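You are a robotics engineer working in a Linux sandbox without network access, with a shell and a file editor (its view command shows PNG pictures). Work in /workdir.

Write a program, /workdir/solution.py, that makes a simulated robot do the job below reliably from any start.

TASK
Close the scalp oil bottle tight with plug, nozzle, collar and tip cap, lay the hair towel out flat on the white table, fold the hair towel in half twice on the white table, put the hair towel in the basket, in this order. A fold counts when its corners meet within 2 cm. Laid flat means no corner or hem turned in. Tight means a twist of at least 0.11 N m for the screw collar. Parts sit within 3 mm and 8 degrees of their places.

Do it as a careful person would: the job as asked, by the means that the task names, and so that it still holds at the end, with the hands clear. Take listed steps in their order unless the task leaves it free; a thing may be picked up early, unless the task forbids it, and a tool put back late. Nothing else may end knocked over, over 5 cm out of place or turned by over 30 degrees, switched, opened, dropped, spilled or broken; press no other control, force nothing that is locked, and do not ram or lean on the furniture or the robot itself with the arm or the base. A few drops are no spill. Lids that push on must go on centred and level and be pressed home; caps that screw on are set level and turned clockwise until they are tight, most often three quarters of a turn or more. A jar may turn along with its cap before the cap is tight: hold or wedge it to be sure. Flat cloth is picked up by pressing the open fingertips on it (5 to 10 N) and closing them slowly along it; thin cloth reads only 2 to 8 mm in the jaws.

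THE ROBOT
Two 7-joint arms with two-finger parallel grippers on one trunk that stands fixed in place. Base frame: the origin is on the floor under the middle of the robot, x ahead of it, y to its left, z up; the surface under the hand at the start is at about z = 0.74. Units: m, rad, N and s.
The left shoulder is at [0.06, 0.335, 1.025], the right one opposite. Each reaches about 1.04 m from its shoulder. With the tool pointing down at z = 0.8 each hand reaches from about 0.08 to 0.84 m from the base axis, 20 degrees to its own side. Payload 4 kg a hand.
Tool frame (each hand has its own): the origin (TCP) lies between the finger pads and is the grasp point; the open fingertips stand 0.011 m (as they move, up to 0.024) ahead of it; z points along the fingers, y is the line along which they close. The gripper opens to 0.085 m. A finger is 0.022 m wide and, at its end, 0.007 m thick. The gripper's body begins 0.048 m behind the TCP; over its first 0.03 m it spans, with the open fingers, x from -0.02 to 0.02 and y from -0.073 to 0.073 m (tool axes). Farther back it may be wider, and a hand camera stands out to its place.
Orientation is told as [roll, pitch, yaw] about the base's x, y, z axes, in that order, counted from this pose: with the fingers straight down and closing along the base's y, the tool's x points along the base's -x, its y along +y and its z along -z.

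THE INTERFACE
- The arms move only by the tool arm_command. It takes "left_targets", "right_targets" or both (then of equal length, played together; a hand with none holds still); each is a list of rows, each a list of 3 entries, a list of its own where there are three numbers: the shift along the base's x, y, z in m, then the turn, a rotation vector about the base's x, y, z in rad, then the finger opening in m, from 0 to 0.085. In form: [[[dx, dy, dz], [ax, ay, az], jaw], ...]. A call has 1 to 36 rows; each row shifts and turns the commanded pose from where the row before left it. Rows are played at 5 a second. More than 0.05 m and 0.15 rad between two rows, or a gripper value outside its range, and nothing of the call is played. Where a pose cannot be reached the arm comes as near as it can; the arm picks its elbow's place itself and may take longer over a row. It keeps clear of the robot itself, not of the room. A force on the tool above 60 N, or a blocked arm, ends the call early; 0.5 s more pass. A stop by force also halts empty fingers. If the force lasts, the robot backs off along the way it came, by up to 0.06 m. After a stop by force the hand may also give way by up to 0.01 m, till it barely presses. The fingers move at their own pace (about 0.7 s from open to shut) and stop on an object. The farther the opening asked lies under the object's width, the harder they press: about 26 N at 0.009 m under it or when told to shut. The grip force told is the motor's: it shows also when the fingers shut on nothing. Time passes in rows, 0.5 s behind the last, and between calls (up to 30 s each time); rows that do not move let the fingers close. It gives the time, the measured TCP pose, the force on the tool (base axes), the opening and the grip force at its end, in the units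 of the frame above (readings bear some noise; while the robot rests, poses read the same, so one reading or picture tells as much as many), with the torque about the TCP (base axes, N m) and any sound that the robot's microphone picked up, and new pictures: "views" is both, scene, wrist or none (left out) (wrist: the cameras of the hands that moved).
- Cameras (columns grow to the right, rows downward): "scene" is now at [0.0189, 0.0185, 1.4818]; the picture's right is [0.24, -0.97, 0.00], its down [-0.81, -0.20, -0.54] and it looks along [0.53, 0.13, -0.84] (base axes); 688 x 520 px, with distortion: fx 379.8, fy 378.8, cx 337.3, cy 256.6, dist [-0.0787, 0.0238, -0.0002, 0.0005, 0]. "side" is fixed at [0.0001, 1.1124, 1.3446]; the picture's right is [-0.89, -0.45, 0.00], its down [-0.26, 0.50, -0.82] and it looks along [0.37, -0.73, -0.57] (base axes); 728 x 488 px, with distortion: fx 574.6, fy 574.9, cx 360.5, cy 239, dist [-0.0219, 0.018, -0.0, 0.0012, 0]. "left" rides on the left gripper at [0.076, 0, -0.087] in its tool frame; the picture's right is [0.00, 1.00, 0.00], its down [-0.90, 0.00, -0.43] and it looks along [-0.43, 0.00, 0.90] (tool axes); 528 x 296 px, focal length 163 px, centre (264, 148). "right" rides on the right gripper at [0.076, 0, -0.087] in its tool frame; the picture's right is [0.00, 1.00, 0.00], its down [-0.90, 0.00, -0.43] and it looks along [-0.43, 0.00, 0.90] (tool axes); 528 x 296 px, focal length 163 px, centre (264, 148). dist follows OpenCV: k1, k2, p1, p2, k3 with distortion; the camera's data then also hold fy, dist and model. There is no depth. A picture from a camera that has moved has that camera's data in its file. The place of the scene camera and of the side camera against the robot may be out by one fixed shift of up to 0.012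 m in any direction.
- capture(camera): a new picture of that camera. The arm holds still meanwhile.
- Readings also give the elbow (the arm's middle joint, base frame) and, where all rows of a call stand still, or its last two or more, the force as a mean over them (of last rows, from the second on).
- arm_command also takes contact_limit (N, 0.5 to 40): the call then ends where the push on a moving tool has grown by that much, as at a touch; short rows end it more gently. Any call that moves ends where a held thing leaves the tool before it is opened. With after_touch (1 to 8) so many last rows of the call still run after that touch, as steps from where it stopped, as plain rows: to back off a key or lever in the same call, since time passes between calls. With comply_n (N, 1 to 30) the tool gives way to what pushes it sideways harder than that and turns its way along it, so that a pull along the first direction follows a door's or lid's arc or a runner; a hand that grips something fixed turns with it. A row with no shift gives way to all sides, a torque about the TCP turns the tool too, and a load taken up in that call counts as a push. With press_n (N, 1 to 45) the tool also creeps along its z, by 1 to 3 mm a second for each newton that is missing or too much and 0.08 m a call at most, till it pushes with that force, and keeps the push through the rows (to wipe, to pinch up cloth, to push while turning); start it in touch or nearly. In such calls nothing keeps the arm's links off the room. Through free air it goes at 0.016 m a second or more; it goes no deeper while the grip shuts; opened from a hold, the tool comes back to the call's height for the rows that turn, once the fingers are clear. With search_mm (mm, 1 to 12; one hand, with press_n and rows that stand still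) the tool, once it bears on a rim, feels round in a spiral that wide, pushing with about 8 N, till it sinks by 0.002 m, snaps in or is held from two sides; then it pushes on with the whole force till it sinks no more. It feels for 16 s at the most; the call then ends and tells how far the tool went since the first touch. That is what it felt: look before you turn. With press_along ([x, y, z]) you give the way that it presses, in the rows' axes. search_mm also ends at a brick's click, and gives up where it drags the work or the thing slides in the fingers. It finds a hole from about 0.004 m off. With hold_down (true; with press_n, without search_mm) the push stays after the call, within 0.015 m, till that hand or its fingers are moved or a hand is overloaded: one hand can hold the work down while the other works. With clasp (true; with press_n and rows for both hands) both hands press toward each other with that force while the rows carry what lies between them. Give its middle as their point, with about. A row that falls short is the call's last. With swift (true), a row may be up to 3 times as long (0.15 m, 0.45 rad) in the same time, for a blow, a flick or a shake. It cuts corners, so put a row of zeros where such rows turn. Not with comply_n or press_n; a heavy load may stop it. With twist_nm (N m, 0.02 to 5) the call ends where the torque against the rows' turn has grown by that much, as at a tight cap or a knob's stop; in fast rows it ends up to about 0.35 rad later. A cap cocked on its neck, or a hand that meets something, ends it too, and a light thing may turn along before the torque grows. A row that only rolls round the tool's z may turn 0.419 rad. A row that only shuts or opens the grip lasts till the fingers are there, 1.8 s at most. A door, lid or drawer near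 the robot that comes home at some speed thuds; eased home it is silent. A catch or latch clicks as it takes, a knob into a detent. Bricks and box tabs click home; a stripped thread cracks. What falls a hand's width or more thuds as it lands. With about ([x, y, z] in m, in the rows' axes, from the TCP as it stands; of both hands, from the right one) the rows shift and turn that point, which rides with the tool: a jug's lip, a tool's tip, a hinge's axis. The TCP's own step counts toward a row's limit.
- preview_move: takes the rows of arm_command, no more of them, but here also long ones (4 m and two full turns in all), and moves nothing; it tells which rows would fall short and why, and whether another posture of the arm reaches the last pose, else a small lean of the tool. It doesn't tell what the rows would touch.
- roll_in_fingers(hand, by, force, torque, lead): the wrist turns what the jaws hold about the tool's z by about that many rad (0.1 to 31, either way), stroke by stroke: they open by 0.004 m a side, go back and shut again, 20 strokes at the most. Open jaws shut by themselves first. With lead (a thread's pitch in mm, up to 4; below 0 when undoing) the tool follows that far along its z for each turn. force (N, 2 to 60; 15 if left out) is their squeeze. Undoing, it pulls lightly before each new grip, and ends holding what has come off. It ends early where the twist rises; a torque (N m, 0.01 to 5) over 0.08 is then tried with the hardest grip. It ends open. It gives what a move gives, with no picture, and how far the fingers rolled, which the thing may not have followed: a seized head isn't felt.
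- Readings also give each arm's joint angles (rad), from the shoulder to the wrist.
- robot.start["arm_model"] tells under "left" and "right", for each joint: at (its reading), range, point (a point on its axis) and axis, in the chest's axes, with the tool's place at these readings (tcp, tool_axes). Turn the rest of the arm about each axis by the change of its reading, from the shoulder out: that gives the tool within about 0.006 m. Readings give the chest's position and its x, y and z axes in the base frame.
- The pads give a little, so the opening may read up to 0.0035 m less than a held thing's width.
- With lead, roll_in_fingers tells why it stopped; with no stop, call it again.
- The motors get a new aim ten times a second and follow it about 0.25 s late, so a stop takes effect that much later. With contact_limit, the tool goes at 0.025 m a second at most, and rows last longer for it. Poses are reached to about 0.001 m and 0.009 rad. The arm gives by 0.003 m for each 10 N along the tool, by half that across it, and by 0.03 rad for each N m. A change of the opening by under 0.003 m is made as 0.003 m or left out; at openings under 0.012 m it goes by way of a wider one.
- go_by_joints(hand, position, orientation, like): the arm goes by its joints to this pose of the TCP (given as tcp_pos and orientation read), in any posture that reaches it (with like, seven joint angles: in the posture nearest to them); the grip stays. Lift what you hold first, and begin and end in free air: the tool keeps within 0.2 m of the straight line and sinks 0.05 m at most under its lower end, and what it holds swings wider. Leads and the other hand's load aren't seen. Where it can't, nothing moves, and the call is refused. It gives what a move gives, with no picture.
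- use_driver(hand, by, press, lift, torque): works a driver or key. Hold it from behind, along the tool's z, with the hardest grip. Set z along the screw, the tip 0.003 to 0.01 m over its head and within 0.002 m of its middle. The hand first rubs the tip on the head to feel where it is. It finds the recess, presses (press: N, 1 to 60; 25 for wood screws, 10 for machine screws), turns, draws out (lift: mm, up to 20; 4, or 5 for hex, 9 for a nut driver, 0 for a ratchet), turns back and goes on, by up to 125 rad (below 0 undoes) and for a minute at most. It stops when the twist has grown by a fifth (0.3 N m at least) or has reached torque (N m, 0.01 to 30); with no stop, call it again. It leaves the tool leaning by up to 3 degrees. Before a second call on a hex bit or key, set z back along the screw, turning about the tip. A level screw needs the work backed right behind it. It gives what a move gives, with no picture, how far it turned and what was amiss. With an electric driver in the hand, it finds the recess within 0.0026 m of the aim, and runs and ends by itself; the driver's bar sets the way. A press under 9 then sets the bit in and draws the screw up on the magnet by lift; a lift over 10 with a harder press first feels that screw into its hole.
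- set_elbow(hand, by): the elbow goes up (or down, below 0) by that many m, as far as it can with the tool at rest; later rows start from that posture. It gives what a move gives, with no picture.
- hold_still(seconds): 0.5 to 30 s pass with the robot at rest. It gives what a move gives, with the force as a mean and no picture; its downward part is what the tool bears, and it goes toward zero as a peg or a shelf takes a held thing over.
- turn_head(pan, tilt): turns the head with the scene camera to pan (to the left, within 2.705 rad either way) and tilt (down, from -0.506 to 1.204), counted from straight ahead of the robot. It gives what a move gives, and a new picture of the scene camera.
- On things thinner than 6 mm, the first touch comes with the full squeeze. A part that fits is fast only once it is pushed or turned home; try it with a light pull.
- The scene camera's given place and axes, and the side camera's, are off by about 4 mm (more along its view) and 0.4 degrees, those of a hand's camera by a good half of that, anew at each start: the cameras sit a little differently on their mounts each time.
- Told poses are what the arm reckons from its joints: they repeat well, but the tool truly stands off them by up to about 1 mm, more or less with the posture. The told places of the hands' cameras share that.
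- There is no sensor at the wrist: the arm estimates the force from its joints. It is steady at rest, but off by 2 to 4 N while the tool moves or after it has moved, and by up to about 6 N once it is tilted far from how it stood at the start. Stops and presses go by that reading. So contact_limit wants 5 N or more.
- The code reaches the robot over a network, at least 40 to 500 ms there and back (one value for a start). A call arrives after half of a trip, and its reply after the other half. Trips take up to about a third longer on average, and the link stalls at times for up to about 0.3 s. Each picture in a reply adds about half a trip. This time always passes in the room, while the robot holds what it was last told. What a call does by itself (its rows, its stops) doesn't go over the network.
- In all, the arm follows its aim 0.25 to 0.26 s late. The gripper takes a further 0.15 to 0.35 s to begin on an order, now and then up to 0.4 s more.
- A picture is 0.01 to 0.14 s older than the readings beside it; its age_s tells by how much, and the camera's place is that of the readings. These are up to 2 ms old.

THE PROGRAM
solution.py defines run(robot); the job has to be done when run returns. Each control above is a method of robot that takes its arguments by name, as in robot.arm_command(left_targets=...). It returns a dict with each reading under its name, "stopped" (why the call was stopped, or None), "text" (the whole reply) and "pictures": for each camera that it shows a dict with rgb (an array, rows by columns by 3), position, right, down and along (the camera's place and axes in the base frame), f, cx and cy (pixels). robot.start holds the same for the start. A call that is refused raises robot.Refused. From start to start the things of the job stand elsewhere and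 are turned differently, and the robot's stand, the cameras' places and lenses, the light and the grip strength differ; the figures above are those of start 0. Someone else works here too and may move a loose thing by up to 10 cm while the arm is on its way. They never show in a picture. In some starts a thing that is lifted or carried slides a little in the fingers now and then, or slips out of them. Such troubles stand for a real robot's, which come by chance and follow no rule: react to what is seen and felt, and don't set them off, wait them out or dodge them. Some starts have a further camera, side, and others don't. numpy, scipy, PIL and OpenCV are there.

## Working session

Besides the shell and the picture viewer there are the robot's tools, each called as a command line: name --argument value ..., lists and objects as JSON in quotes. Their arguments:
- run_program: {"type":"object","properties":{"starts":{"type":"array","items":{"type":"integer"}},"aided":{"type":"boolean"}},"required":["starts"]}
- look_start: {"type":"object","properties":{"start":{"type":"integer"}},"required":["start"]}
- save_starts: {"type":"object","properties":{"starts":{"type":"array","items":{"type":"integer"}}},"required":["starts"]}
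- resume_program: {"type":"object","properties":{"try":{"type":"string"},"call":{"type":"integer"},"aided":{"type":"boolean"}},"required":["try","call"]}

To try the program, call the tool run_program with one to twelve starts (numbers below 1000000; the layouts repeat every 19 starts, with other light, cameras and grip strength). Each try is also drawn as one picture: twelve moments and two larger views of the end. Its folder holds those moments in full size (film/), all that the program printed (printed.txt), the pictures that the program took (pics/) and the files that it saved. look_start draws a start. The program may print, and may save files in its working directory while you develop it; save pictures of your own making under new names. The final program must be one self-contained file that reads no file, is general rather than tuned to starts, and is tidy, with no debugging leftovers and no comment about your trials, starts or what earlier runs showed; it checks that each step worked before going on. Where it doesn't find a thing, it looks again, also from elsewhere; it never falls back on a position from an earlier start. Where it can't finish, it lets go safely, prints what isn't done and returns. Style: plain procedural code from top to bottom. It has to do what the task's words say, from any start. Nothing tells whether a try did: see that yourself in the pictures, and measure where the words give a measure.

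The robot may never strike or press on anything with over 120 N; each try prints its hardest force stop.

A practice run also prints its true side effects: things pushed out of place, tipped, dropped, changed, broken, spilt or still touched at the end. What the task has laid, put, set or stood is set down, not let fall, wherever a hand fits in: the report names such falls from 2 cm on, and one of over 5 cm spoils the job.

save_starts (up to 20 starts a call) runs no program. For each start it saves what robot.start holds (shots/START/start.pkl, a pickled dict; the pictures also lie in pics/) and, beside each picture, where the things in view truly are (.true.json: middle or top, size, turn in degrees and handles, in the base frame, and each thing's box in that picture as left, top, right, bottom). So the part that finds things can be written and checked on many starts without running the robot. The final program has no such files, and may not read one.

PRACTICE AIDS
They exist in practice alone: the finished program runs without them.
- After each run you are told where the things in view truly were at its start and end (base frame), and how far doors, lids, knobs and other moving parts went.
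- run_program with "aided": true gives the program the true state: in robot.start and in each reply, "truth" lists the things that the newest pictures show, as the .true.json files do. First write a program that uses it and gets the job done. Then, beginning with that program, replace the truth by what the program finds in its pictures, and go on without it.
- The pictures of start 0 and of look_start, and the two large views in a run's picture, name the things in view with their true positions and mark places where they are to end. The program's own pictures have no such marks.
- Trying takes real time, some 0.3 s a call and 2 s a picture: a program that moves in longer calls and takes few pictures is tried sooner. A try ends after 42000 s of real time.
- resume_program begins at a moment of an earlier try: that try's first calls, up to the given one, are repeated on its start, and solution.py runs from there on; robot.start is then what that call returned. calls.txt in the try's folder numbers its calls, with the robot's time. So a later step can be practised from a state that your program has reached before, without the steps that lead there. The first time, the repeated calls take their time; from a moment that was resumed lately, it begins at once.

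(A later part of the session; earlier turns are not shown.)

```bash
cd /workdir; cat dev/s2.py
```

```text
# Moving the hands

def note(reply):
    """Keeps a reply's readings, takes the colour cast off its pictures and puts their cameras where they truly sit."""
    now.update(reply)
    now["pictures"] = {hand: dict(picture) for hand, picture in (reply.get("pictures") or {}).items() if hand in HANDS}
    for hand, picture in now["pictures"].items():
        picture["rgb"] = 200 * np.minimum(picture["rgb"] / whites[hand], 255 / whites[hand].max())
        picture["axes"] = np.array([picture["right"], picture["down"], picture["along"]])
        picture["position"] = picture["position"] + mounts[hand] @ picture["axes"]
    watch(reply)
    return now


def tcp(hand):
    return np.array(now[hand + "_tcp_pos"], float)


def width(hand):
    return now[hand + "_width"]


def holds(hand):
    return width(hand) > jaws[hand] + 0.0015


def tool_axes(pose):
    """A pose is x, y, z, the yaw of the upright tool, and its lean about the base's x and y."""
    return rot([pose[4], pose[5], 0]) @ rot([0, 0, pose[3]]) @ DOWN


def easy_yaw(hand, xy):
    """The yaw at which the last joint stands in the middle of its range."""
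    return heading(np.asarray(xy[:2]) - SHOULDER[hand][:2]) - np.pi


def pose_of(hand):
    axes = Rotation.from_euler("xyz", now[hand + "_orientation"]).as_matrix() @ DOWN
    lean = np.cross([0, 0, -1], axes[:, 2])
    lean = unit(lean) * np.arctan2(np.linalg.norm(lean), -axes[2, 2])
    wound = now[hand + "_joint angles"][6] * (-1 if hand == "left" else 1)
    yaw = nearest_turn(heading(-(rot(-lean) @ axes)[:, 0]), easy_yaw(hand, tcp(hand)) + wound)
    return np.array([*tcp(hand), yaw, lean[0], lean[1]])


def reachable(hand, pose):
    upper, fore, wrist = 0.421, 0.314, 0.31
    fingers = tool_axes(pose)[:, 2]
    line = pose[:3] - wrist * fingers - SHOULDER[hand]
    span = np.linalg.norm(line)
    if not 0.252 < span < stretch[hand]:
        return False
    line /= span
    along = (upper ** 2 - fore ** 2 + span ** 2) / (2 * span)
    elbow = along * line + np.sqrt(upper ** 2 - along ** 2) * unit(np.array([0, 0, 1]) - line[2] * line)
    return (span * line - elbow) @ fingers / fore > np.cos(1.8)


def upright(xy, z, yaw):
    return np.array([xy[0], xy[1], z, yaw, 0, 0])


def shifted(pose, dx=0.0, dy=0.0, dz=0.0):
    return pose + np.array([dx, dy, dz, 0, 0, 0])


def pose_at(hand, point, yaw=None):
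    """The pose at a point, leaning from or to the shoulder no more than the reach asks for."""
    out = toward(easy_yaw(hand, point) + np.pi)
    yaw = easy_yaw(hand, point) if yaw is None else yaw
    way = 1 if np.linalg.norm(np.add(point, [0, 0, 0.31]) - SHOULDER[hand]) > 0.26 else -1
    for angle in way * np.arange(0, 1.6, 0.02):
        pose = np.array([*point, yaw, angle * out[1], -angle * out[0]])
        if reachable(hand, pose):
            break
    return pose


def level_pose(hand, point, yaw):
    """The pose at a point with both fingertips at one height: it leans only about the line along which they close."""
    out = easy_yaw(hand, point) + np.pi
    way = nearest_turn(yaw, out, np.pi)
    for lean in sorted(np.arange(-0.3, 0.62, 0.02), key=abs):
        twist = np.sign(out - way) * np.clip(2 * lean, 0, min(abs(out - way), 0.25))
        x, y = toward(way + twist)
        pose = np.array([*point, yaw + twist, lean * y, -lean * x])
        if reachable(hand, pose):
            return pose
    return pose_at(hand, point, yaw)


def raised(hand):
    here = pose_of(hand)
    return pose_at(hand, (*here[:2], max(here[2], CLEAR)), here[3])


def aside(hand):
    return pose_at(hand, (0.46, place["towel"][1] + (0.36 if hand == "left" else -0.36), 1.02))


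def row(first, second, jaw):
    turn = Rotation.from_matrix(tool_axes(second) @ tool_axes(first).T).as_rotvec()
    return [(second - first)[:3].tolist(), turn.tolist(), float(jaw)]


def still(jaw, count=1):
    return [[[0, 0, 0], [0, 0, 0], float(jaw)] for _ in range(count)]


def play(robot, rows, views="none", **options):
    count = len(next(iter(rows.values())))
    for first in range(0, count, 36):
        part = {hand + "_targets": own[first:first + 36] for hand, own in rows.items()}
        note(robot.arm_command(**part, views=views, **options))
        jaws.update({hand: own[first:first + 36][-1][2] for hand, own in rows.items()})
        if now["stopped"]:
            break
    return now


def travel(robot, paths, step=0.045, jaw=None, **options):
    """Takes each hand through its list of poses; the hands pass their n-th poses together."""
    at = {hand: pose_of(hand) for hand in paths}
    rows = {hand: [] for hand in paths}
    for leg in zip(*paths.values()):
        goals = dict(zip(paths, leg))
        need = max(max(np.linalg.norm(goals[hand][:3] - at[hand][:3]) / step,
                       np.linalg.norm(goals[hand][3:] - at[hand][3:]) / 0.135) for hand in paths)
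        for hand in paths:
            poses = np.linspace(at[hand], goals[hand], max(1, int(np.ceil(need))) + 1)
            rows[hand] += [row(a, b, jaws[hand] if jaw is None else jaw) for a, b in zip(poses, poses[1:])]
        at = goals
    play(robot, rows, **options)
    shortfall(at, options)
    return now


def move(robot, hand, *poses, **options):
    return travel(robot, {hand: poses}, **options)


def twisted(hand):
    return abs(now[hand + "_joint angles"][2]) > 1.2 or now[hand + "_joint angles"][1] < -0.2


def straighten(robot, hand, pose):
    """Takes a free hand to a pose by the joints, with the elbow over the line from shoulder to wrist."""
    way, easy = -1 if hand == "left" else 1, easy_yaw(hand, pose)
    like = [way * (easy + np.pi), 0.4, 0.0, 1.4, 0.0, 1.35, way * (pose[3] - easy)]
    orientation = Rotation.from_matrix(tool_axes(pose) @ DOWN).as_euler("xyz")
    try:
        note(robot.go_by_joints(hand=hand, position=pose[:3].tolist(), orientation=orientation.tolist(), like=like))
        show("straightened", hand)
    except robot.Refused as refusal:
        print("The", hand, "arm keeps its posture:", refusal)


def swing_elbow(robot, hand, by):
    try:
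        note(robot.set_elbow(hand=hand, by=by))
        log("elbow", now[hand + "_elbow"])
    except robot.Refused as refusal:
        print("The", hand, "elbow stays where it is:", refusal)


def look(robot, poses):
    """Lifts the free hands, takes them to poses and gives their cameras' pictures."""
    travel(robot, {hand: [raised(hand), pose] for hand, pose in poses.items()}, jaw=OPEN, views="wrist")
    astray = [hand for hand in HANDS[::-1] if hand in poses and (twisted(hand) or np.linalg.norm(tcp(hand) - poses[hand][:3]) > 0.05)]
    for hand in astray:
        straighten(robot, hand, poses[hand])
    if astray:
        play(robot, {hand: still(OPEN) for hand in poses}, views="wrist")
    return now["pictures"]


# Finding things

def survey(robot):
    """Finds the towel, the table's edge, the tray and the basket from high above, and picks the places to work at."""
    for hand in HANDS:
        picture = robot.start["pictures"][hand]
        whites[hand], mounts[hand] = table_colour(picture["rgb"]), mount_error(picture)
    note(robot.start)
    for x, y in ((0.5, 0.28), (0.58, 0.4), (0.42, 0.18)):
        poses = {"left": pose_at("left", (x, y, 1.16), -np.pi), "right": pose_at("right", (x, y - 0.48, 1.14), -np.pi)}
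        for hand in filter(twisted, HANDS):
            straighten(robot, hand, poses[hand])
        pictures = look(robot, poses)
        heap = towel_outline(pictures["left"], np.array([x, y - 0.1]), TABLE + 0.02)
        if heap is None:
            continue
        edge = front_edge(pictures["left"], heap.mean(0))
        tray = find_dish(pictures["left"], DISHES["tray"], heap.mean(0) + [0, 0.3], 0.8)
        basket = find_dish(pictures["right"], DISHES["basket"], heap.mean(0) - [0, 0.33], 0.64)
        if edge and tray and basket:
            place.update(heap=heap, edge=edge, tray=tray, basket=basket, towel=np.array([edge + 0.25, basket[0][1] + 0.327]))
            return True
    return False


def outside(name, xy):
    """How far a place lies outside the rim of the tray or the basket; below 0 inside it."""
    middle, turn = place[name]
    return (np.abs(spun(xy - middle, -turn)) - np.array(DISHES[name]["sides"]) / 2).max()


def foot_at(xy):
    return TRAY_FLOOR if outside("tray", xy) < 0 else TABLE


def search(robot, names):
    """Looks over the tray and, where that isn't enough, round it. Notes where the things stand, or None."""
    place.update(dict.fromkeys(names))
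    for offset in ((0, 0), (-0.07, -0.14), (0.08, -0.1), (-0.03, 0.12)):
        middle = place["tray"][0] + offset
        picture = look(robot, {"left": pose_at("left", (middle[0] - 0.04, middle[1], 0.96), -np.pi)})["left"]
        for name in names:
            if place[name] is None:
                place[name] = find_round(picture, ROUND[name], TRAY_FLOOR, middle, 0.3)
        if all(place[name] is not None for name in names):
            return True
    return False


def look_down(robot, xy, z, yaw):
    """The left camera's picture from 0.15 m straight above a point."""
    here, pose = pose_of("left"), upright(xy + LENS[0] * toward(yaw), z + 0.15 + LENS[2], yaw)
    far = np.linalg.norm(here[:2] - pose[:2]) > 0.02 or abs(here[3] - yaw) > 0.1
    over = [upright(here, max(here[2], CLEAR), here[3]), upright(pose, CLEAR, yaw)] if far else []
    return move(robot, "left", *over, pose, jaw=0.05, views="wrist")["pictures"]["left"]


def clear_yaw(name):
    """The yaw at which the left hand keeps clear of the bottle and the other parts while it looks at a thing and grips it."""
    others = [place[other] for other in PARTS if other != name and place[other] is not None]

    def room(yaw):
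        ahead, side = toward(yaw), across(toward(yaw))
        hand = [along * ahead + way * half * side for along, half in ((LENS[0], 0.06), (0, 0.06), (-LENS[0], 0.04)) for way in (-1, 0, 1)]
        fingers = [way * (ROUND[name]["width"] / 2 + 0.013) * side for way in (-1, 1)]
        return min(least_gap(place[name] + hand, place["bottle"]) - 0.04, least_gap(place[name] + fingers, others) - 0.025, 0.025)

    return max(place["yaw"] + np.arange(0, 4.5, 0.2), key=room) if name in PARTS else place["yaw"]


def locate(robot, name):
    """Measures an upright thing from straight above, and searches anew if it has moved. Gives the hand's yaw, or None."""
    thing = ROUND[name]
    for _ in range(6):
        if place[name] is None and not search(robot, [name]):
            break
        guess, foot, yaw = place[name], foot_at(place[name]), clear_yaw(name)
        picture = look_down(robot, guess, foot + thing["ring"][0], yaw)
        place[name] = find_round(picture, thing, foot, guess, 0.12)
        if place[name] is not None and np.linalg.norm(place[name] - guess) < 0.007:
            place[name], share = round_middle(picture, thing, foot, place[name])
            measured(name, place[name], share)
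            if share > 0.3:
                return yaw
            place[name] = None
    return None
```

```bash
cd /workdir; cat dev/s4.py
```

```text
# The towel's shape

def towel_outline(picture, middle, z):
    """The towel's outline, anticlockwise with a point every 2 mm, or None."""
    xy = grid(middle, 0.8)
    rgb = sample(picture, xy, z)
    _, red, blue = np.moveaxis(tones(rgb), -1, 0)
    mask = ndimage.binary_opening((red < -0.2) & (blue - red > 0.2), np.ones((3, 3)))
    if mask.sum() * CELL ** 2 < 0.008:
        return None
    green = rgb[..., 1] - rgb[..., 0]
    mask |= ndimage.binary_dilation(mask, iterations=3) & (green > 0.4 * np.median(green[mask]))
    mask = cv2.morphologyEx(mask.astype(np.uint8), cv2.MORPH_CLOSE, cv2.getStructuringElement(cv2.MORPH_ELLIPSE, (9, 9)))
    best = max(cv2.findContours(mask, cv2.RETR_EXTERNAL, cv2.CHAIN_APPROX_NONE)[0], key=cv2.contourArea)
    line = ndimage.gaussian_filter1d(xy[best[:, 0, 1], best[:, 0, 0]], 1.5, axis=0, mode="wrap")
    if cv2.contourArea(line.astype(np.float32), True) < 0:
        line = line[::-1]
    along = np.r_[0, np.cumsum(np.linalg.norm(np.diff(line, axis=0), axis=1))]
    return np.stack([np.interp(np.arange(0, along[-1], CELL), along, line[:, i]) for i in range(2)], 1)


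def edge_gap(picture, point, outward, z, reach):
    """How far outward of a point the towel's edge runs; NaN if none is seen within reach."""
    steps = np.arange(-reach - 0.008, reach + 0.008, 0.0005)
    rgb = sample(picture, point + steps[:, None, None] * outward + np.linspace(-0.008, 0.008, 5)[:, None] * across(outward), z).mean(1)
    last = max(np.flatnonzero(tones(rgb)[:, 1] < -0.18), default=0)
    if not 16 <= last < len(steps) - 16:
        return np.nan
    green = (rgb[:, 1] - rgb[:, 0])[last - 16:last + 16]
    return steps[last - 16] + 0.0005 * np.sum(green > (green[:6].mean() + green[-6:].mean()) / 2)


def corner_seen(picture, guess, outwards, z, reach):
    """The corner of the towel near a guess, from the two edges that face outwards, or None."""
    gaps = []
    for inside in (reach + 0.012, INSET):
        for out, other in (outwards, outwards[::-1]):
            gaps.append(edge_gap(picture, guess - inside * other, out, z, reach))
            guess = guess + out * np.nan_to_num(gaps[-1])
    log("   gaps", (np.array(gaps) * 1000).round(1), (guess * 1000).round(1))
    return None if np.isnan(gaps).reshape(2, 2).all(0).any() else guess


def tips_of(outline):
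    """The outline's tips: index, place, inner angle and the heading into the cloth."""
    count = int(0.045 / CELL)
    onward, back = np.roll(outline, -count, 0) - outline, np.roll(outline, count, 0) - outline
    start = np.arctan2(onward[:, 1], onward[:, 0])
    angle = (np.arctan2(back[:, 1], back[:, 0]) - start) % (2 * np.pi)
    sharpest = (angle == ndimage.minimum_filter1d(angle, 2 * count, mode="wrap")) & (angle < max(2.3, angle.min() + 0.01))
    return [{"at": i, "xy": outline[i], "angle": angle[i], "into": start[i] + angle[i] / 2} for i in np.flatnonzero(sharpest)]


def straight_hems(outline):
    """The hems that run straight from tip to tip, with the heading and length of the cloth behind them."""
    hems = []
    for first, second in itertools.permutations(tips_of(outline), 2):
        chord = second["xy"] - first["xy"]
        inward, span = across(unit(chord)), np.linalg.norm(chord)
        between = np.roll(outline, -first["at"], 0)[:(second["at"] - first["at"]) % len(outline) + 1]
        bulge = np.abs((between - first["xy"]) @ inward).max()
        blunt = [abs(tip["angle"] - 1.62) for tip in (first, second)]
        length, leg, trail = (SHORT, LONG, 0.0) if span < 0.34 else (LONG, SHORT, -np.pi / 2)
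        lack = length - 0.006 - span
        flaw = abs(lack) + bulge + 0.03 * sum(blunt)
        if bulge < 0.04 and min(blunt) < 0.45 and ((outline - first["xy"]) @ inward).max() > 0.72 * leg:
            hems.append({"tips": (first, second), "body": heading(inward), "leg": leg, "trail": trail, "lack": lack,
                         "flaw": flaw, "clean": flaw < 0.05 and max(blunt) < 0.45})
    return hems


def four_corners(outline):
    """The corners of the four straight sides that fit an outline: near right, far right, far left and near left."""
    box = cv2.boxPoints(cv2.minAreaRect(outline.astype(np.float32))).astype(float)
    along = unit(max(np.roll(box, -1, 0) - box, key=lambda side: unit(side)[0]))
    axes = np.array([along, across(along)])
    local = outline @ axes.T
    low, high = local.min(0), local.max(0)
    side = np.argmin(np.hstack([local - low, high - local]), 1)
    inner = np.abs(local - (low + high) / 2) < (high - low) / 2 - 0.02
    lines = np.ones((4, 3))
    for k in range(4):
        own = local[(side == k) & inner[:, 1 - k % 2]]
        slope, offset = np.polyfit(own[:, 1 - k % 2], own[:, k % 2], 1) if len(own) > 9 else (0, np.r_[low, high][k])
        lines[k, 1 - k % 2], lines[k, 2] = -slope, offset
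    return np.array([np.linalg.solve(lines[[k, k - 3], :2], lines[[k, k - 3], 2]) for k in range(4)]) @ axes


def has_shape(outline, folds):
    """Whether the towel has the straight sides, the full corners and the size that it has after so many folds."""
    if outline is None:
        return False
    shape, corners = SHAPES[folds], four_corners(outline)
    sides = np.linalg.norm(np.roll(corners, -1, 0) - corners, axis=1)
    bulge = max(abs(cv2.pointPolygonTest(corners.astype(np.float32), point.tolist(), True)) for point in outline)
    gap = max(bulge, *[least_gap(outline, corner) for corner in corners])
    log("shape?", folds, sides.round(3), round(gap, 4))
    return gap < shape["gap"] and np.abs(sides - 2 * shape["sides"]).max() < shape["slack"]


def look_at_towel(robot, folds):
    """The outline of the towel as the left camera sees it from above, or None."""
    shape = SHAPES[folds]
    for offset in ((0, 0), (-0.05, -0.15), (-0.05, 0.15)):
        middle, z = place["towel"] + shape["middle"] + offset, TABLE + 0.004 * (folds + 1)
        above = pose_at("left", (middle[0], middle[1] + 0.02, shape["height"]), -np.pi / 2)
        outline = towel_outline(look(robot, {"left": above, "right": aside("right")})["left"], middle, z)
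        seen(outline, now["pictures"]["left"], middle, z)
        if outline is not None:
            break
    return outline


# Holding the towel

def at_tip(tip):
    """A grip is a place and the heading along which the fingers close."""
    return {"xy": tip["xy"] + 0.042 * toward(tip["into"]), "closing": tip["into"] + np.pi / 2}


def on_hem(corner, other, body, depth, inset=INSET):
    """The grip on a hem next to a corner, with what a closer look at that corner needs."""
    outwards = (-toward(body), across(toward(body)) * np.sign((corner - other) @ across(toward(body))))
    return {"xy": corner - depth * outwards[0] - inset * outwards[1], "closing": body, "corner": corner, "outwards": outwards}


def middle_of(grips):
    return np.mean([grip["xy"] for grip in grips.values()], 0)


def grip_yaws(grips, end, turn):
    """For each hand the yaw that closes the fingers as wanted, suits its wrist and keeps its camera off the other hand."""
    def cost(yaws):
        strain, spots = 0, []
        for (hand, grip), yaw in zip(grips.items(), yaws):
            last = end + spun(grip["xy"] - middle_of(grips), turn)
            strain += max(abs(yaw - easy_yaw(hand, grip["xy"])), abs(yaw + turn - easy_yaw(hand, last))) ** 3
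            spots.append([grip["xy"], grip["xy"] - LENS[0] * toward(yaw)])
        return strain + 1000 * max(0, 0.13 - least_gap(spots[0], spots[1:]))

    choices = [nearest_turn(grip["closing"] - np.pi / 2, -np.pi, np.pi) + np.array([-np.pi, 0, np.pi]) for grip in grips.values()]
    return dict(zip(grips, min(itertools.product(*choices), key=cost)))


def pinch(robot, grips, yaws, layers):
    """Looks again at the grips from close by, presses the open fingertips on the cloth and closes them along it.

    On several layers the hand follows the closing, so that the finger on the cloth stays put and the layers don't slide."""
    jaw, press, height, tilt = {1: (0.058, 8, 0.031, 0), 2: V["pinch2"], 4: V["pinch4"]}[layers]

    def over(hand, z):
        lean = -tilt * across(toward(grips[hand]["closing"]))
        return level_pose(hand, (*grips[hand]["xy"], TABLE + z), yaws[hand]) + [0, 0, 0, 0, *lean]

    travel(robot, {hand: [over(hand, 0.19), over(hand, 0.11)] for hand in grips}, jaw=jaw, views="wrist")
    for hand, grip in grips.items():
        if now["stopped"] or np.linalg.norm(tcp(hand) - over(hand, 0.11)[:3]) > 0.03:
            return False
        if "corner" in grip:
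            corner = corner_seen(now["pictures"][hand], grip["corner"], grip["outwards"], TABLE + 0.003 * layers, 0.02)
            if corner is not None:
                grip["xy"] = grip["xy"] + corner - grip["corner"]
            elif layers > 1:
                return False
    travel(robot, {hand: [over(hand, height + 0.03), over(hand, height)] for hand in grips}, step=0.02)
    if layers == 1:
        steps = [(jaw, 0)] * 6 + [(gap, 0) for gap in np.linspace(jaw, 0.028, 5)[1:]] + [(0, 0)]
    else:
        gaps = np.arange(jaw - 0.004, 0.006 * layers, -0.004)
        steps = [(jaw, 0)] * V["wait"] + [(gaps[0], 0.0003)] + [(gap, 0.002) for gap in gaps[1:]] + [(0, 0.002)] * 2 + [(0, 0)] * 2
    for grip in grips.values():
        grip["xy"] = grip["xy"] + sum(shift for _, shift in steps) * toward(grip["closing"])
    for _ in range(4):
        rows = {hand: [[[*(shift * toward(grip["closing"])).tolist(), 0], [0, 0, 0], float(gap)] for gap, shift in steps]
                for hand, grip in grips.items()}
        if not play(robot, rows, press_n=press)["stopped"]:
            break
        steps = [step for step in steps[:-1] if step[0] < max(map(width, grips))] + [(0, 0)]
    show("pinched", *grips)
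    return all(map(holds, grips)) and min(map(width, grips)) > 0.0015 * layers


def let_go(robot, hands, sweep=None):
    """Opens the fingers and lifts them. With a sweep the hand follows the opening, so that the finger on the cloth stays put."""
    if sweep is None:
        play(robot, {hand: still(0.058) for hand in hands})
    else:
        gaps = np.arange(max(map(width, hands)) + 0.004, 0.05, 0.004)
        rows = {}
        for hand in hands:
            here = pose_of(hand)
            poses = [here] + [pose_at(hand, here[:3] + [*(unit(sweep) * V["lead"] * i), tips_ahead(gap) - tips_ahead(0)], here[3]) for i, gap in enumerate(gaps)]
            rows[hand] = [row(a, b, gap) for a, b, gap in zip(poses, poses[1:], gaps)]
        play(robot, rows)
    travel(robot, {hand: [pose_at(hand, tcp(hand) + [0, 0, 0.1], pose_of(hand)[3])] for hand in hands}, step=0.03)


def carry(robot, hold, stations, **options):
    """Takes the hands that hold the towel through stations of their middle: place, height over the table and turn."""
    paths = {hand: [pose_at(hand, (*(xy + spun(arm, turn)), TABLE + z), yaw + turn) for xy, z, turn in stations]
             for hand, (arm, yaw) in hold.items()}
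    travel(robot, paths, **options)
    carried(hold, options)
    return not now["stopped"] and all(map(holds, hold))


def put_back(robot):
    """Lays the towel back on the table with a hand that still has it."""
    log("RECOVER")
    hand = next(filter(holds, HANDS), None)
    free = [other for other in HANDS if other != hand]
    play(robot, {other: still(OPEN) for other in free})
    travel(robot, {other: [raised(other), aside(other)] for other in free})
    if hand:
        way, hold = toward(SLANT if hand == "left" else -SLANT), {hand: (np.zeros(2), pose_of(hand)[3])}
        carry(robot, hold, [(tcp(hand)[:2], 0.4, 0), (place["towel"] - 0.2 * way, 0.54, 0)], step=0.03)
        carry(robot, hold, [(place["towel"] + 0.225 * way, 0.035, 0)], step=0.02)
        let_go(robot, [hand])


def bring(robot, hold, stations, step=0.015, **options):
    """Carries the towel, and puts it back if that fails."""
    brought = carry(robot, hold, stations, step=step, **options)
    if not brought:
        put_back(robot)
    return brought


def take_hold(robot, grips, end, turn=0.0, layers=1, wider=0.0):
    """Pinches the towel and lifts it a little, to carry it to end and turn it on the way.

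    Gives each hand's offset from the middle of the grips and its yaw, as they are to be there, or None."""
    if pinch(robot, grips, grip_yaws(grips, end, turn), layers):
        arms = {hand: grip["xy"] - middle_of(grips) for hand, grip in grips.items()}
        hold = {hand: (spun(arm + wider / 2 * unit(arm), turn), pose_of(hand)[3] + turn) for hand, arm in arms.items()}
        if carry(robot, hold, [(middle_of(grips), 0.055, -turn)], step=0.02):
            return hold
    log("MISSED")
    let_go(robot, grips)
    return None


def take_up(robot, grips, body, trail, start, top, rise, wider=0.0, layers=1):
    """Lifts the towel by rise toward its body and lets it hang from top over start. The heading body is turned to trail."""
    turn = nearest_turn(trail - body, 0)
    over = middle_of(grips) + rise * toward(body)
    hold = take_hold(robot, grips, start, turn, layers, wider)
    if hold is None or not bring(robot, hold, [(over, top, -turn), ((over + start) / 2, top, -turn / 2), (start, top, 0)], 0.03):
        return None
    play(robot, {hand: still(0, 6) for hand in grips})
    return hold


# Laying the towel out

def trail_out(robot, grips, body, tail, trail, reach, drag, rise, wider=0.0):
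    """Takes the towel up and trails it out: its tail ends at tail, toward the heading trail, and the hands reach before it."""
    way = [(-drag - 0.02, reach + 0.037), (0.015 - drag, reach + 0.003), (0.045, reach - 0.02),
           (reach - 0.075, 0.09), (reach - 0.025, 0.045), (reach, 0.035)]
    stations = [(tail - gone * toward(trail), z, 0) for gone, z in way]
    hold = take_up(robot, grips, body, trail, stations[0][0], reach + 0.05, rise, wider)
    if hold is None or not bring(robot, hold, stations):
        return False
    let_go(robot, grips)
    return True


def lay_by_tip(robot, tip):
    return trail_out(robot, {"left": at_tip(tip)}, tip["into"], place["towel"] - 0.235 * toward(SLANT), SLANT + np.pi, 0.46, 0.055, 0.09)


def lay_by_diagonal(robot, ends):
    left, right = sorted(ends, key=lambda tip: -tip["xy"] @ toward(1.0))
    line, trail = left["xy"] - right["xy"], SLANT + np.pi / 2
    grips, wider = {"left": at_tip(left), "right": at_tip(right)}, np.clip(0.55 - np.linalg.norm(line), 0, 0.04)
    return trail_out(robot, grips, heading(across(line)), place["towel"] + 0.24 * toward(trail), trail, 0.24, 0, 0, wider)


def lay_by_hem(robot, hem, depth):
    """Lays the towel out by its near hem, toward the robot, or by its left one, toward the left."""
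    lack, leg, trail = hem["lack"], hem["leg"], hem["trail"]
    turned_in = hem["clean"] and lack > 0.014
    inset = min(lack + 0.015, 0.05) if turned_in else INSET
    grips = {hand: at_tip(tip) if tip["angle"] < 1.2 else on_hem(tip["xy"], other["xy"], hem["body"], depth, inset)
             for hand, (tip, other) in zip(HANDS, (hem["tips"], hem["tips"][::-1]))}
    tail = place["towel"] + leg / 2 * toward(trail) - [0, 0 if leg == SHORT else 0.02 if hem["clean"] else 0.035]
    reach = leg - FLAP - (0 if hem["clean"] else 0.01)
    wider = 0.006 if turned_in else np.clip(lack + 0.002, 0, 0.012)
    if leg == LONG:
        return trail_out(robot, grips, hem["body"], tail, trail, reach, 0.01, leg / 2, wider)
    # The right wrist works next to the left upper arm here, so the left arm stays bent with its elbow swung out.
    stretch["left"] = 0.65
    move(robot, "left", level_pose("left", (*grips["left"]["xy"], CLEAR), -np.pi))
    swing_elbow(robot, "left", -0.13)
    laid = trail_out(robot, grips, hem["body"], tail, trail, reach, 0.01, leg / 2, wider)
    move(robot, "right", shifted(pose_of("right"), dy=-0.15), aside("right"))
    swing_elbow(robot, "left", 0.2)
    stretch["left"] = stretch["right"]
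    return laid


def flatten(robot):
    """Lays the towel out by a tip, then by its diagonal, then by its hems until it lies flat. Gives its outline or None."""
    last, misses = None, 0
    for _ in range(14):
        outline = look_at_towel(robot, 0)
        if outline is None or has_shape(outline, 0):
            return outline
        tips = sorted(tips_of(outline), key=lambda tip: -np.linalg.norm(tip["xy"] - outline.mean(0)))
        ends = max(itertools.product(tips, tips), key=lambda pair: np.linalg.norm(pair[0]["xy"] - pair[1]["xy"]))
        hems = straight_hems(outline) if cv2.contourArea(outline.astype(np.float32)) > 0.27 * LONG * SHORT else []
        hems = [hem for hem in hems if np.cos(hem["body"] - hem["trail"]) > 0.5 and hem["trail"] != last
                and (hem["clean"] or (hem["leg"] == LONG and hem["flaw"] < 0.14))]
        if hems and last != "tip" and misses < 3:
            hem = min(hems, key=lambda hem: hem["flaw"] + 0.05 * (not hem["clean"]))
            log("ACTION hem", round(hem["trail"], 1), hem["clean"], round(hem["flaw"], 3), round(hem["lack"], 3))
            step, laid = hem["trail"], lay_by_hem(robot, hem, 0.01 + 0.005 * misses)
        elif last != "diagonal" and misses < 2 and np.linalg.norm(ends[0]["xy"] - ends[1]["xy"]) > 0.485:
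            log("ACTION diagonal")
            step, laid = "diagonal", lay_by_diagonal(robot, ends)
        else:
            tip = min(tips, key=lambda tip: tip["xy"] @ toward(SLANT)) if last == "tip" and not misses else tips[misses % len(tips)]
            log("ACTION tip")
            step, laid = "tip", lay_by_tip(robot, tip)
        last, misses = (step, 0) if laid else (last, misses + 1)
    return None


# Folding the towel and putting it away

def lower_onto(robot, hold, guesses, outwards, z, offsets, way, lead, sweep=None):
    """Looks at the corners that the held ones are to meet, and brings these down on them along a way."""
    targets = {hand: corner_seen(now["pictures"][hand], guesses[hand], outwards[hand], z, 0.06) for hand in HANDS}
    if any(target is None for target in targets.values()):
        put_back(robot)
        return
    targets = {hand: targets[hand] - INSET * outwards[hand][1] + offsets[hand] for hand in HANDS}
    turn = nearest_turn(heading(targets["left"] - targets["right"]) - heading(hold["left"][0]), 0)
    end = np.mean([targets[hand] - spun(hold[hand][0], turn) for hand in lead], 0)
    log("AIM", end.round(4), round(turn, 3))
    if bring(robot, hold, [(end - back * spun(outwards["left"][0], turn), height, turn) for back, height in way], 0.012):
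        let_go(robot, HANDS, sweep)


def fold_once(robot, outline):
    """Takes the towel up by its near hem, combs its tail over the table's edge, lays half of it down and brings the hem back.

    The upper layer is set a little to the left, for the second fold takes that much of the outer layer."""
    right, _, _, left = four_corners(outline)
    body = heading(across(right - left))
    grips = {"left": on_hem(left, right, body, 0.01), "right": on_hem(right, left, body, 0.01)}
    tail, ahead = np.array([place["edge"] + 0.06, place["towel"][1] - 0.007]), toward(0)
    stations = [(tail + gone * ahead, z, 0) for gone, z in ((-0.085, 0.41), (0.06, 0.41), (0.269, 0.2), (0.184, 0.175))]
    hold = take_up(robot, grips, body, 0, stations[0][0], LONG + 0.01, 0.1, 0.002)
    if hold and bring(robot, hold, stations, views="wrist"):
        outwards = {"left": (-ahead, across(ahead)), "right": (-ahead, -across(ahead))}
        guesses = {hand: tail + SHORT / 2 * outwards[hand][1] for hand in HANDS}
        offsets = {hand: np.array([beyond, V["shift"]]) for hand, beyond in zip(HANDS, V["beyond1"])}
        lower_onto(robot, hold, guesses, outwards, TABLE + 0.003, offsets, V["land1"], HANDS, V["sweep1"])


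def fold_twice(robot, outline):
    """Pinches both layers at the right side and carries them over to the left side."""
    near, far, far_left, near_left = four_corners(outline)
    ahead = across(unit(far - near))
    grips = {"left": on_hem(far, near, heading(ahead), V["depth2"]), "right": on_hem(near, far, heading(ahead), V["depth2"])}
    hold = take_hold(robot, grips, (near_left + far_left) / 2, layers=2)
    stations = [(middle_of(grips) + gone * ahead, z, 0) for gone, z in ((0.025, 0.075), (0.1, 0.125))]
    if hold and bring(robot, hold, stations, views="wrist"):
        outwards = {hand: (ahead, grips[hand]["outwards"][1]) for hand in HANDS}
        guesses = {"left": far_left - 0.01 * ahead, "right": near_left - 0.01 * ahead}
        offsets = {"left": -V["off2"] * ahead, "right": -V["off2"] * ahead}
        way = V["land2"]
        lower_onto(robot, hold, guesses, outwards, TABLE + 0.009, offsets, way, ["right"], 0.04 * ahead)


def fold(robot, outline, folds):
    """Makes the next fold, trying again while the towel lies as before. Gives its new outline or None."""
    for _ in range(3):
        (fold_once, fold_twice)[folds](robot, outline)
        outline = look_at_towel(robot, folds + 1)
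        log("FOLD%d" % (folds + 1), now["clock"])
        if has_shape(outline, folds + 1):
            return outline
        outline = look_at_towel(robot, folds)
        if not has_shape(outline, folds):
            break
    return None


def lay_in_basket(robot, outline):
    """Pinches all layers at the near side, next to the corners, and lays the towel into the basket, far side first."""
    right, _, _, left = four_corners(outline)
    body, (middle, turn), inset = heading(across(right - left)), place["basket"], 0.075
    grips = {"right": on_hem(left, right, body, V["depth4"], inset)}
    way = ((-0.012, 0.275), (-0.008, 0.215), (0.03, 0.175), (0.11, 0.1), *V["land4"])
    stations = [(middle + spun([LONG / 4 - gone, SHORT / 4 - inset], turn), z, 0) for gone, z in way]
    hold = take_up(robot, grips, body, turn, stations[0][0], stations[0][1], 0.1, layers=4)
    if hold:
        carry(robot, hold, stations[1:], step=0.015)
        let_go(robot, grips, -toward(turn) if V["led4"] else None)
    return hold is not None


def look_at_basket(robot):
    """Notes where the basket stands, and tells whether the towel lies in it, still folded."""
    for shift in (0.04, -0.04):
        middle = place["basket"][0]
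        picture = look(robot, {"left": aside("left"), "right": pose_at("right", (middle[0] + shift, middle[1], 1.08), -np.pi)})["right"]
        outline = towel_outline(picture, middle, TABLE + 0.02)
        seen(outline, picture, middle, TABLE + 0.02)
        log("   in basket?", outline is not None and (max(outside("basket", xy) for xy in outline), has_shape(outline, 2)))
        if outline is not None and max(outside("basket", xy) for xy in outline) < 0.01:
            return True
        basket = find_dish(picture, DISHES["basket"], middle, 0.6)
        if basket:
            place["basket"] = basket
            break
    return False


def stow(robot, outline):
    """Puts the folded towel in the basket, trying again while it lies folded on the table."""
    for _ in range(3):
        look_at_basket(robot)
        if lay_in_basket(robot, outline) and look_at_basket(robot):
            return True
        outline = look_at_towel(robot, 2)
        if not has_shape(outline, 2):
            break
    return False
```

```bash
cd /workdir; cat dev/s3.py dev/s5.py; cat dev/dbg2.py; cat dev/ids.py dev/rt.py; cat tools/mk.sh
```

```text
# The bottle

def tips_ahead(opening):
    """How far the fingertips stand ahead of the TCP at an opening."""
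    return float(np.interp(opening, [0, 0.015, 0.03, 0.05, 0.06, OPEN], [0.024, 0.0238, 0.023, 0.0205, 0.019, 0.011]))


def grip_height(name):
    """The height of the TCP over the foot of a held thing."""
    return ROUND[name]["tips"] + tips_ahead(ROUND[name]["width"])


def has(hand, name):
    return holds(hand) and abs(width(hand) - ROUND[name]["width"]) < 0.0045


def release(robot, name):
    play(robot, {"left": still(ROUND[name]["width"] + 0.016)})
    move(robot, "left", raised("left"), step=0.03)


def pick(robot, name):
    """Grips a thing from above with the left hand and lifts it a little.

    On the closed bottle the fingers stay wider than the nozzle, so that they can't drag it over if the collar slips out."""
    for _ in range(3):
        yaw = locate(robot, name)
        if yaw is None:
            break
        xy, z = place[name], foot_at(place[name]) + grip_height(name)
        move(robot, "left", upright(xy, tcp("left")[2], yaw), upright(xy, z + 0.008, yaw), step=0.025, jaw=ROUND[name]["width"] + 0.018)
        if not now["stopped"]:
            move(robot, "left", upright(xy, z, yaw))
            play(robot, {"left": still(0.023 if name == "closed bottle" else 0)})
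            show("gripped " + name, "left")
        if has("left", name):
            move(robot, "left", upright(xy, z + 0.006, yaw), step=0.003)
            if has("left", name):
                return True
        release(robot, name)
    return False


def set_down(robot, name, xy):
    """Lowers the held thing till it stands, and lets it go."""
    z, yaw = foot_at(xy) + grip_height(name), pose_of("left")[3]
    move(robot, "left", upright(xy, z + 0.004, yaw), step=0.01)
    move(robot, "left", upright(xy, z - 0.002, yaw), step=0.003, contact_limit=6)
    release(robot, name)
    place[name] = xy


def carry_bottle(robot, name, goal):
    """Carries the bottle to a place, round the parts and the towel, just over the table and with a step over the tray's rim."""
    others = [place[part] for part in PARTS if place[part] is not None] + list(place["heap"][::10])
    for _ in range(4):
        if not pick(robot, name):
            break
        start, yaw = place[name], pose_of("left")[3]

        def way(via):
            return np.vstack([np.linspace(a, b, 2 + int(np.linalg.norm(b - a) / 0.014))[1:] for a, b in ((start, via), (via, goal))])

        via = max(grid((start + goal) / 2, 0.2, 0.02).reshape(-1, 2), key=lambda via: min(least_gap(way(via), others), 0.055) - 0.0007 * len(way(via)))
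        feet = [np.interp(abs(outside("tray", xy)), [0.033, 0.048], [TABLE + 0.018, foot_at(xy) + 0.006]) for xy in way(via)]
        move(robot, "left", *[upright(xy, foot + grip_height(name), yaw) for xy, foot in zip(way(via), feet)])
        peek(robot, "carried", name)
        if has("left", name) and not now["stopped"]:
            set_down(robot, name, goal)
            where(robot, "left", goal)
            return True
        release(robot, name)
        place[name] = tcp("left")[:2]
    return False


def holding_poses():
    """The right hand's pose round the bottle, nearly level, and the pose from which it gets there."""
    way, lean = toward(place["yaw"]), np.radians(85)
    hold = np.array([*(place["bottle"] - 0.006 * way), TABLE + 0.048, place["yaw"] + np.pi, lean * way[1], -lean * way[0]])
    return hold, shifted(hold, *(-0.09 * way))


def hold_bottle(robot):
    """Grips the bottle's body from the side with the right hand."""
    for _ in range(3):
        if locate(robot, "bottle") is None:
            break
        back = holding_poses()[1]
        move(robot, "right", shifted(back, dz=0.12), back, jaw=OPEN)
        seen = place["bottle"]
        if locate(robot, "bottle") is not None and np.linalg.norm(place["bottle"] - seen) < 0.01:
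            move(robot, "right", holding_poses()[0], step=0.02)
            play(robot, {"right": still(0)})
            show("holding", "right")
            if has("right", "bottle"):
                return True
            play(robot, {"right": still(OPEN)})
        move(robot, "right", back, shifted(back, dz=0.12))
    return False


def top_is(robot, name):
    """Whether the held bottle shows this part on top; notes where its axis stands."""
    thing = ROUND[name]
    foot, (z, radius) = TABLE + thing["seat"], thing["disc"]
    picture = look_down(robot, place["bottle"], foot + thing["ring"][0], place["yaw"])
    middle, share = round_middle(picture, thing, foot, place["bottle"])
    coloured = within(tones(sample(picture, middle + 0.8 * radius * toward(np.arange(24) * np.pi / 12).T, foot + z)), thing["tones"]).mean()
    measured("top " + name, middle, share, coloured)
    if share > 0.3:
        place["bottle"] = middle
    return share > 0.3 and coloured > 0.4


def set_on_bottle(robot, name):
    """Lowers the held part onto the bottle, and feels for its seat where it doesn't sink in by itself.

    A part that has slid in the fingers leaves the hand standing a little higher."""
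    lead_in = {"plug": 0.0075, "nozzle": 0.003, "collar": 0.0095, "cap": 0.0075}[name]
    home, neck, yaw = TABLE + ROUND[name]["seat"] + grip_height(name), place["bottle"] + V["miss"].get(name, 0), place["yaw"]
    over = home + (0.06 if name == "collar" else 0.018)
    move(robot, "left", raised("left"), upright(neck, max(CLEAR, over), yaw), upright(neck, over + 0.005, yaw), step=0.035)
    peek(robot, "brought", name)
    if not has("left", name):
        return False
    move(robot, "left", upright(neck, over, yaw))
    move(robot, "left", upright(neck, home - 0.002, yaw), step=0.004, contact_limit=6)
    show("touch %.1f" % (1000 * (tcp("left")[2] - home)), "left")
    play(robot, {"left": still(0, 3)}, press_n=9)
    show("light %.1f" % (1000 * (tcp("left")[2] - home)), "left")
    if tcp("left")[2] > home + lead_in:
        play(robot, {"left": still(0, 4)}, press_n=12, search_mm=4)
        show("search %.1f" % (1000 * (tcp("left")[2] - home)), "left")
    return has("left", name) and tcp("left")[2] < home + lead_in + 0.006


def press_home(robot, name):
    """Presses the held plug or cap till it snaps, if need be with the shut fingertips on its top."""
    snapped = "snap" in play(robot, {"left": still(0, 8)}, press_n=26)["text"]
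    show("pressed %.1f" % (1000 * (tcp("left")[2] - TABLE - ROUND[name]["seat"] - grip_height(name))), "left")
    release(robot, name)
    if snapped and not V["thumb"]:
        return True
    top = upright(place["bottle"], TABLE + ROUND[name]["seat"] + ROUND[name]["height"] + tips_ahead(0), place["yaw"])
    play(robot, {"left": still(0)})
    move(robot, "left", shifted(top, dz=0.012), step=0.02)
    move(robot, "left", top, step=0.004, contact_limit=6)
    snapped = "snap" in play(robot, {"left": still(0, 10)}, press_n=45)["text"]
    gap = tcp("left")[2] - top[2]
    show("thumb %.1f" % (1000 * gap), "left")
    move(robot, "left", raised("left"), step=0.02)
    return snapped or gap < 0.0015


def screw_tight(robot, name):
    """Turns the collar clockwise till it stands the twist asked for."""
    for _ in range(4):
        tight = "rose to the torque" in note(robot.roll_in_fingers(hand="left", by=14.0, force=15, torque=0.2, lead=3))["text"]
        show("rolled %.1f" % (1000 * (tcp("left")[2] - TABLE - ROUND[name]["seat"] - grip_height(name))), "left")
        if tight:
            break
    release(robot, name)
    return tight


def fit(robot, name):
    """Takes a part from where it stands, puts it on the held bottle and makes it fast."""
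    for _ in range(3):
        if not pick(robot, name):
            break
        if set_on_bottle(robot, name):
            fast = {"plug": press_home, "collar": screw_tight, "cap": press_home}.get(name)
            if fast is None:
                release(robot, name)
            if (fast is None or fast(robot, name)) and top_is(robot, name):
                place[name] = None
                return True
            break
        if holds("left"):
            move(robot, "left", raised("left"), upright(place[name], CLEAR, clear_yaw(name)), step=0.035)
            set_down(robot, name, place[name])
        else:
            place[name] = None
        top_is(robot, ("bottle", *PARTS)[PARTS.index(name)])
    return False


def close_bottle(robot):
    """Closes the bottle where both hands reach it, between the towel and the tray, and stands it back in its place."""
    if not search(robot, ("bottle", *PARTS)):
        print("The bottle or one of its parts is not to be seen.")
        return False
    home = place["bottle"]
    spot = np.array([place["edge"] + 0.07, place["towel"][1] + 0.203])
    place["yaw"] = heading(spot - SHOULDER["right"][:2]) - 2 * np.pi
    if not (carry_bottle(robot, "bottle", spot) and hold_bottle(robot)):
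        return False
    top_is(robot, "bottle")
    closed = all(fit(robot, name) for name in PARTS)
    back = holding_poses()[1]
    play(robot, {"right": still(OPEN)})
    move(robot, "right", back, shifted(back, dz=0.12), aside("right"))
    place["closed bottle"], place["yaw"] = place["bottle"], heading(home - spot) - np.pi
    return closed and carry_bottle(robot, "closed bottle", home)


# The job

def do_job(robot):
    """Does the steps in their order, and starts over with the towel where a fold comes undone. Gives how many are done."""
    if not survey(robot):
        print("The towel, the tray or the basket is not to be seen.")
        return 0
    if not close_bottle(robot):
        return 0
    log("BOTTLE", now["clock"])
    for _ in range(4):
        outline = flatten(robot)
        if outline is None:
            return 1
        log("FLAT", now["clock"])
        for folds in (0, 1):
            if outline is not None:
                outline = fold(robot, outline, folds)
        if outline is not None and stow(robot, outline):
            return 4
    return 2 if outline is None else 3


def hands_off(robot):
    """Sets down what is still held, opens the fingers and draws the hands back."""
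    for hand in filter(holds, HANDS):
        move(robot, hand, shifted(pose_of(hand), dz=TABLE + 0.03 - tcp(hand)[2]), step=0.005, contact_limit=8)
    for hand in HANDS:
        if tcp(hand)[2] < CLEAR - 0.01 or not jaws[hand]:
            play(robot, {hand: still(OPEN)})
            move(robot, hand, shifted(pose_of(hand), *(-0.1 * tool_axes(pose_of(hand))[:, 2])))


def run(robot):
    steps = ("close the bottle", "lay the towel out flat", "fold it twice", "put it in the basket")
    done = 0
    try:
        done = do_job(robot)
    except robot.Refused as refusal:
        print("The robot refused a move:", refusal)
    hands_off(robot)
    print("Not done: " + ", ".join(steps[done:]) + "." if steps[done:] else "The job is done.")


import time
T0 = time.time()
V = {"peek": True, "miss": {}, "thumb": False, "beyond1": (0.04, 0.044), "land1": ((0.075, 0.135), (0.03, 0.09), (0, 0.062)), "sweep1": None,
     "pinch2": (0.06, 11, 0.034, 0.06), "depth2": 0.014, "off2": 0.024, "land2": ((0.06, 0.1), (0.03, 0.07), (0.008, 0.052), (0, 0.043)),
     "pinch4": (0.075, 15, 0.047, 0.22), "land4": ((0.155, 0.06), (0.172, 0.05)), "depth4": 0.02, "led4": False, "lead": 0.002, "wait": 6, "shift": 0.012}
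LOG = open("log.txt", "w")
known = {}
count = [0]


def log(*what):
    print(*what, file=LOG, flush=True)


def brief(reply):
    return [l[:200] for l in reply.get("text", "").split("\n") if l and not any(l.startswith(k) for k in ("clock", "left_", "right_", "chest", "head", "left joints", "right joints"))]


def truth(name):
    return next((t for t in now.get("truth") or [] if name in t["name"]), None)


def watch(reply):
    if reply.get("stopped"):
        log("STOP", reply["clock"], reply["stopped"], *brief(reply))
    elif any("heard" in l for l in brief(reply)):
        log("SOUND", reply["clock"], *brief(reply))
    if not reply.get("pictures"):
        now["truth"] = None
    if time.time() - T0 > V.get("cap", 1e9):
        V["cap"] = 1e9
        raise TimeoutError("dev cap")


def shortfall(at, options):
    for hand, goal in at.items():
        miss = pose_of(hand) - goal
        if not now["stopped"] and (np.linalg.norm(miss[:3]) > 0.006 or np.linalg.norm(miss[3:]) > 0.05):
            log("SHORT", now["clock"], hand, goal.round(3).tolist(), miss.round(3).tolist(), now[hand + "_joint angles"], *brief(now))


def show(tag, *hands):
    for hand in hands:
        log(tag, "t", now["clock"], "r", round(time.time() - T0), hand[0], pose_of(hand).round(4).tolist(), "F", now[hand + "_force"], "w", now[hand + "_width"], now[hand + "_finger_force"], *brief(now))


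def measured(name, xy, share, coloured=None):
    key = {"bottle": "scalp oil bottle", "closed bottle": "collar", "cap": "tip cap"}.get(name.replace("top ", ""), name.replace("top ", ""))
    t = truth(key)
    log("measured", name, now["clock"], xy.round(4), "share", round(share, 2), coloured, t and ("err", ((xy - t["centre"][:2]) * 1000).round(1).tolist(), "z", t["centre"][2]))


def corners(tag):
    t = truth("hair towel")
    log("  ", tag, now["clock"], t and (np.array(t["own_corners"]) * 1000).round().astype(int).tolist(), t and t["lies_open"], "top", t and t["top_z"])
    return t and np.array(t["own_corners"])


def carried(hold, options):
    log("carry", now["clock"], [(pose_of(hand).round(3).tolist(), width(hand), now[hand + "_force"]) for hand in hold])
    if options.get("views"):
        corners("carried")


def seen(outline, picture, middle, z):
    count[0] += 1
    steps = np.arange(-0.4, 0.4, CELL)
    xy = np.stack(np.meshgrid(middle[0] - steps, middle[1] - steps, indexing="ij"), -1)
    im = np.nan_to_num(sample(picture, xy, z)).clip(0, 255).astype(np.uint8)[..., ::-1].copy()
    px = lambda p: tuple(int(round(v)) for v in ((middle - p[:2] + 0.4) / CELL)[::-1])
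    c = corners("look %d" % count[0])
    if outline is not None:
        for tip in tips_of(outline):
            cv2.circle(im, px(tip["xy"]), 4, (0, 0, 255), 1)
        log("   quad", (four_corners(outline) * 1000).round().astype(int).tolist(), "tips", [(t["xy"].round(3).tolist(), round(float(t["angle"]), 2)) for t in tips_of(outline)], "hems", [(round(h["body"], 1), round(float(h["flaw"]), 3)) for h in straight_hems(outline)])
    if c is not None:
        for p in c:
            cv2.circle(im, px(p), 2, (255, 0, 255), -1)
    cv2.imwrite("look%02d.png" % count[0], im)


def peek(robot, tag, name):
    key = {"bottle": "scalp oil bottle", "closed bottle": "scalp oil bottle", "cap": "tip cap"}.get(name, name)
    t = next((t for t in robot.capture(camera="left").get("truth") or [] if key in t["name"]), None) if V["peek"] else None
    log("peek", tag, name, now["clock"], width("left"), t and ((t["centre"] - tcp("left") + [0, 0, grip_height(name) - ROUND[name]["height"] / 2 if "bottle" not in name else grip_height(name) - .05]) * 1000).round(1), t and t["tilt"])




def where(robot, camera, goal=None):
    t = next((t for t in robot.capture(camera=camera).get("truth") or [] if "scalp oil bottle" in t["name"]), None) if V["peek"] else None
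    log("where", camera, now["clock"], goal, t and t["centre"], t and t["tilt"])
IDS = {0: [0.4956, 0.5236], 1: [0.4213, 0.3453], 2: [0.3773, 0.4407], 3: [0.5092, 0.4599], 4: [0.4589, 0.5895], 5: [0.4398, 0.6105], 6: [0.3798, 0.4988], 7: [0.424, 0.4887], 8: [0.4046, 0.463], 9: [0.5095, 0.5709], 10: [0.1635, 0.6577], 11: [0.4874, 0.4708], 12: [0.441, 0.4458], 13: [0.3964, 0.4852], 14: [0.4388, 0.6112], 15: [0.3373, 0.4843], 16: [0.3942, 0.4878], 17: [0.4633, 0.5011], 18: [0.4355, 0.4515]}

def start_id(robot):
    p = np.array(robot.start["left_tcp_pos"][:2])
    return min(IDS, key=lambda i: np.linalg.norm(p - IDS[i]))


_job, _stow, _pinch, _let_go = do_job, stow, pinch, let_go
DEEP, SHALLOW, DEEPER = dict(pinch4=(0.075, 15, 0.047, 0.22), depth4=0.02), dict(pinch4=(0.066, 15, 0.047, 0.24), depth4=0.014), dict(pinch4=(0.084, 15, 0.044, 0.2), depth4=0.028)
VARIANTS = {"A": dict(DEEP, land4=((0.155, 0.056), (0.172, 0.046)), led4=False, wait=6),
            "B": dict(DEEP, land4=((0.155, 0.056), (0.178, 0.038)), led4=True, wait=9),
            "C": dict(SHALLOW, land4=((0.165, 0.056), (0.188, 0.038)), led4=True, wait=9),
            "D": dict(SHALLOW, land4=((0.155, 0.07), (0.165, 0.06)), led4=True, wait=9),
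            "E": dict(DEEPER, land4=((0.145, 0.056), (0.165, 0.038)), led4=True, wait=9)}


def close_bottle(robot):
    return True


def glance(robot, tag):
    if V.get("late"):
        note(robot.capture(camera="right"))
        corners("%s %s tcp %s w %s" % (tag, V["late"], (tcp("right") * 1000).round().tolist(), width("right")))


def pinch(robot, grips, yaws, layers):
    if layers == 2:
        V["late"] = "F2"
    elif layers == 1:
        V["late"] = None
    out = _pinch(robot, grips, yaws, layers)
    glance(robot, "PINCHED")
    return out


def let_go(robot, hands, sweep=None):
    glance(robot, "LANDED")
    _let_go(robot, hands, sweep)
    glance(robot, "LEFT")


def stow(robot, outline):
    names = [("ABCDE" * 2)[V["k"] % 5 + i] for i in range(5)]
    basket = place["basket"]
    spot = place["towel"] + SHAPES[2]["middle"]
    for name in names[:4]:
        V.update(VARIANTS[name], late=name)
        look(robot, {"left": aside("left")})
        place["basket"] = (spot, 0.0)
        lay_in_basket(robot, outline)
        outline = look_at_towel(robot, 2)
        if not has_shape(outline, 2):
            log("SPOILT", name)
            return True
    place["basket"] = basket
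    V.update(VARIANTS[names[4]], late=names[4])
    V["land4"] = [(a, z + 0.004) for a, z in V["land4"]]
    _stow(robot, outline)
    return True


def do_job(robot):
    V["k"] = k = int(robot.start["pictures"]["left"]["rgb"].sum()) % 20
    V.update(cap=5400, shift=(0.012, 0.009)[k % 2], off2=(0.024, 0.03)[k // 10])
    log("START", k, V["shift"], V["off2"])
    try:
        return _job(robot)
    except TimeoutError:
        log("CAP")
        return 0
cd /workdir && cat dev/s1.py dev/s2.py dev/s3.py dev/s4.py dev/s5.py dev/dbg2.py dev/ids.py "$@" > solution.py && python3 -m py_compile solution.py
```

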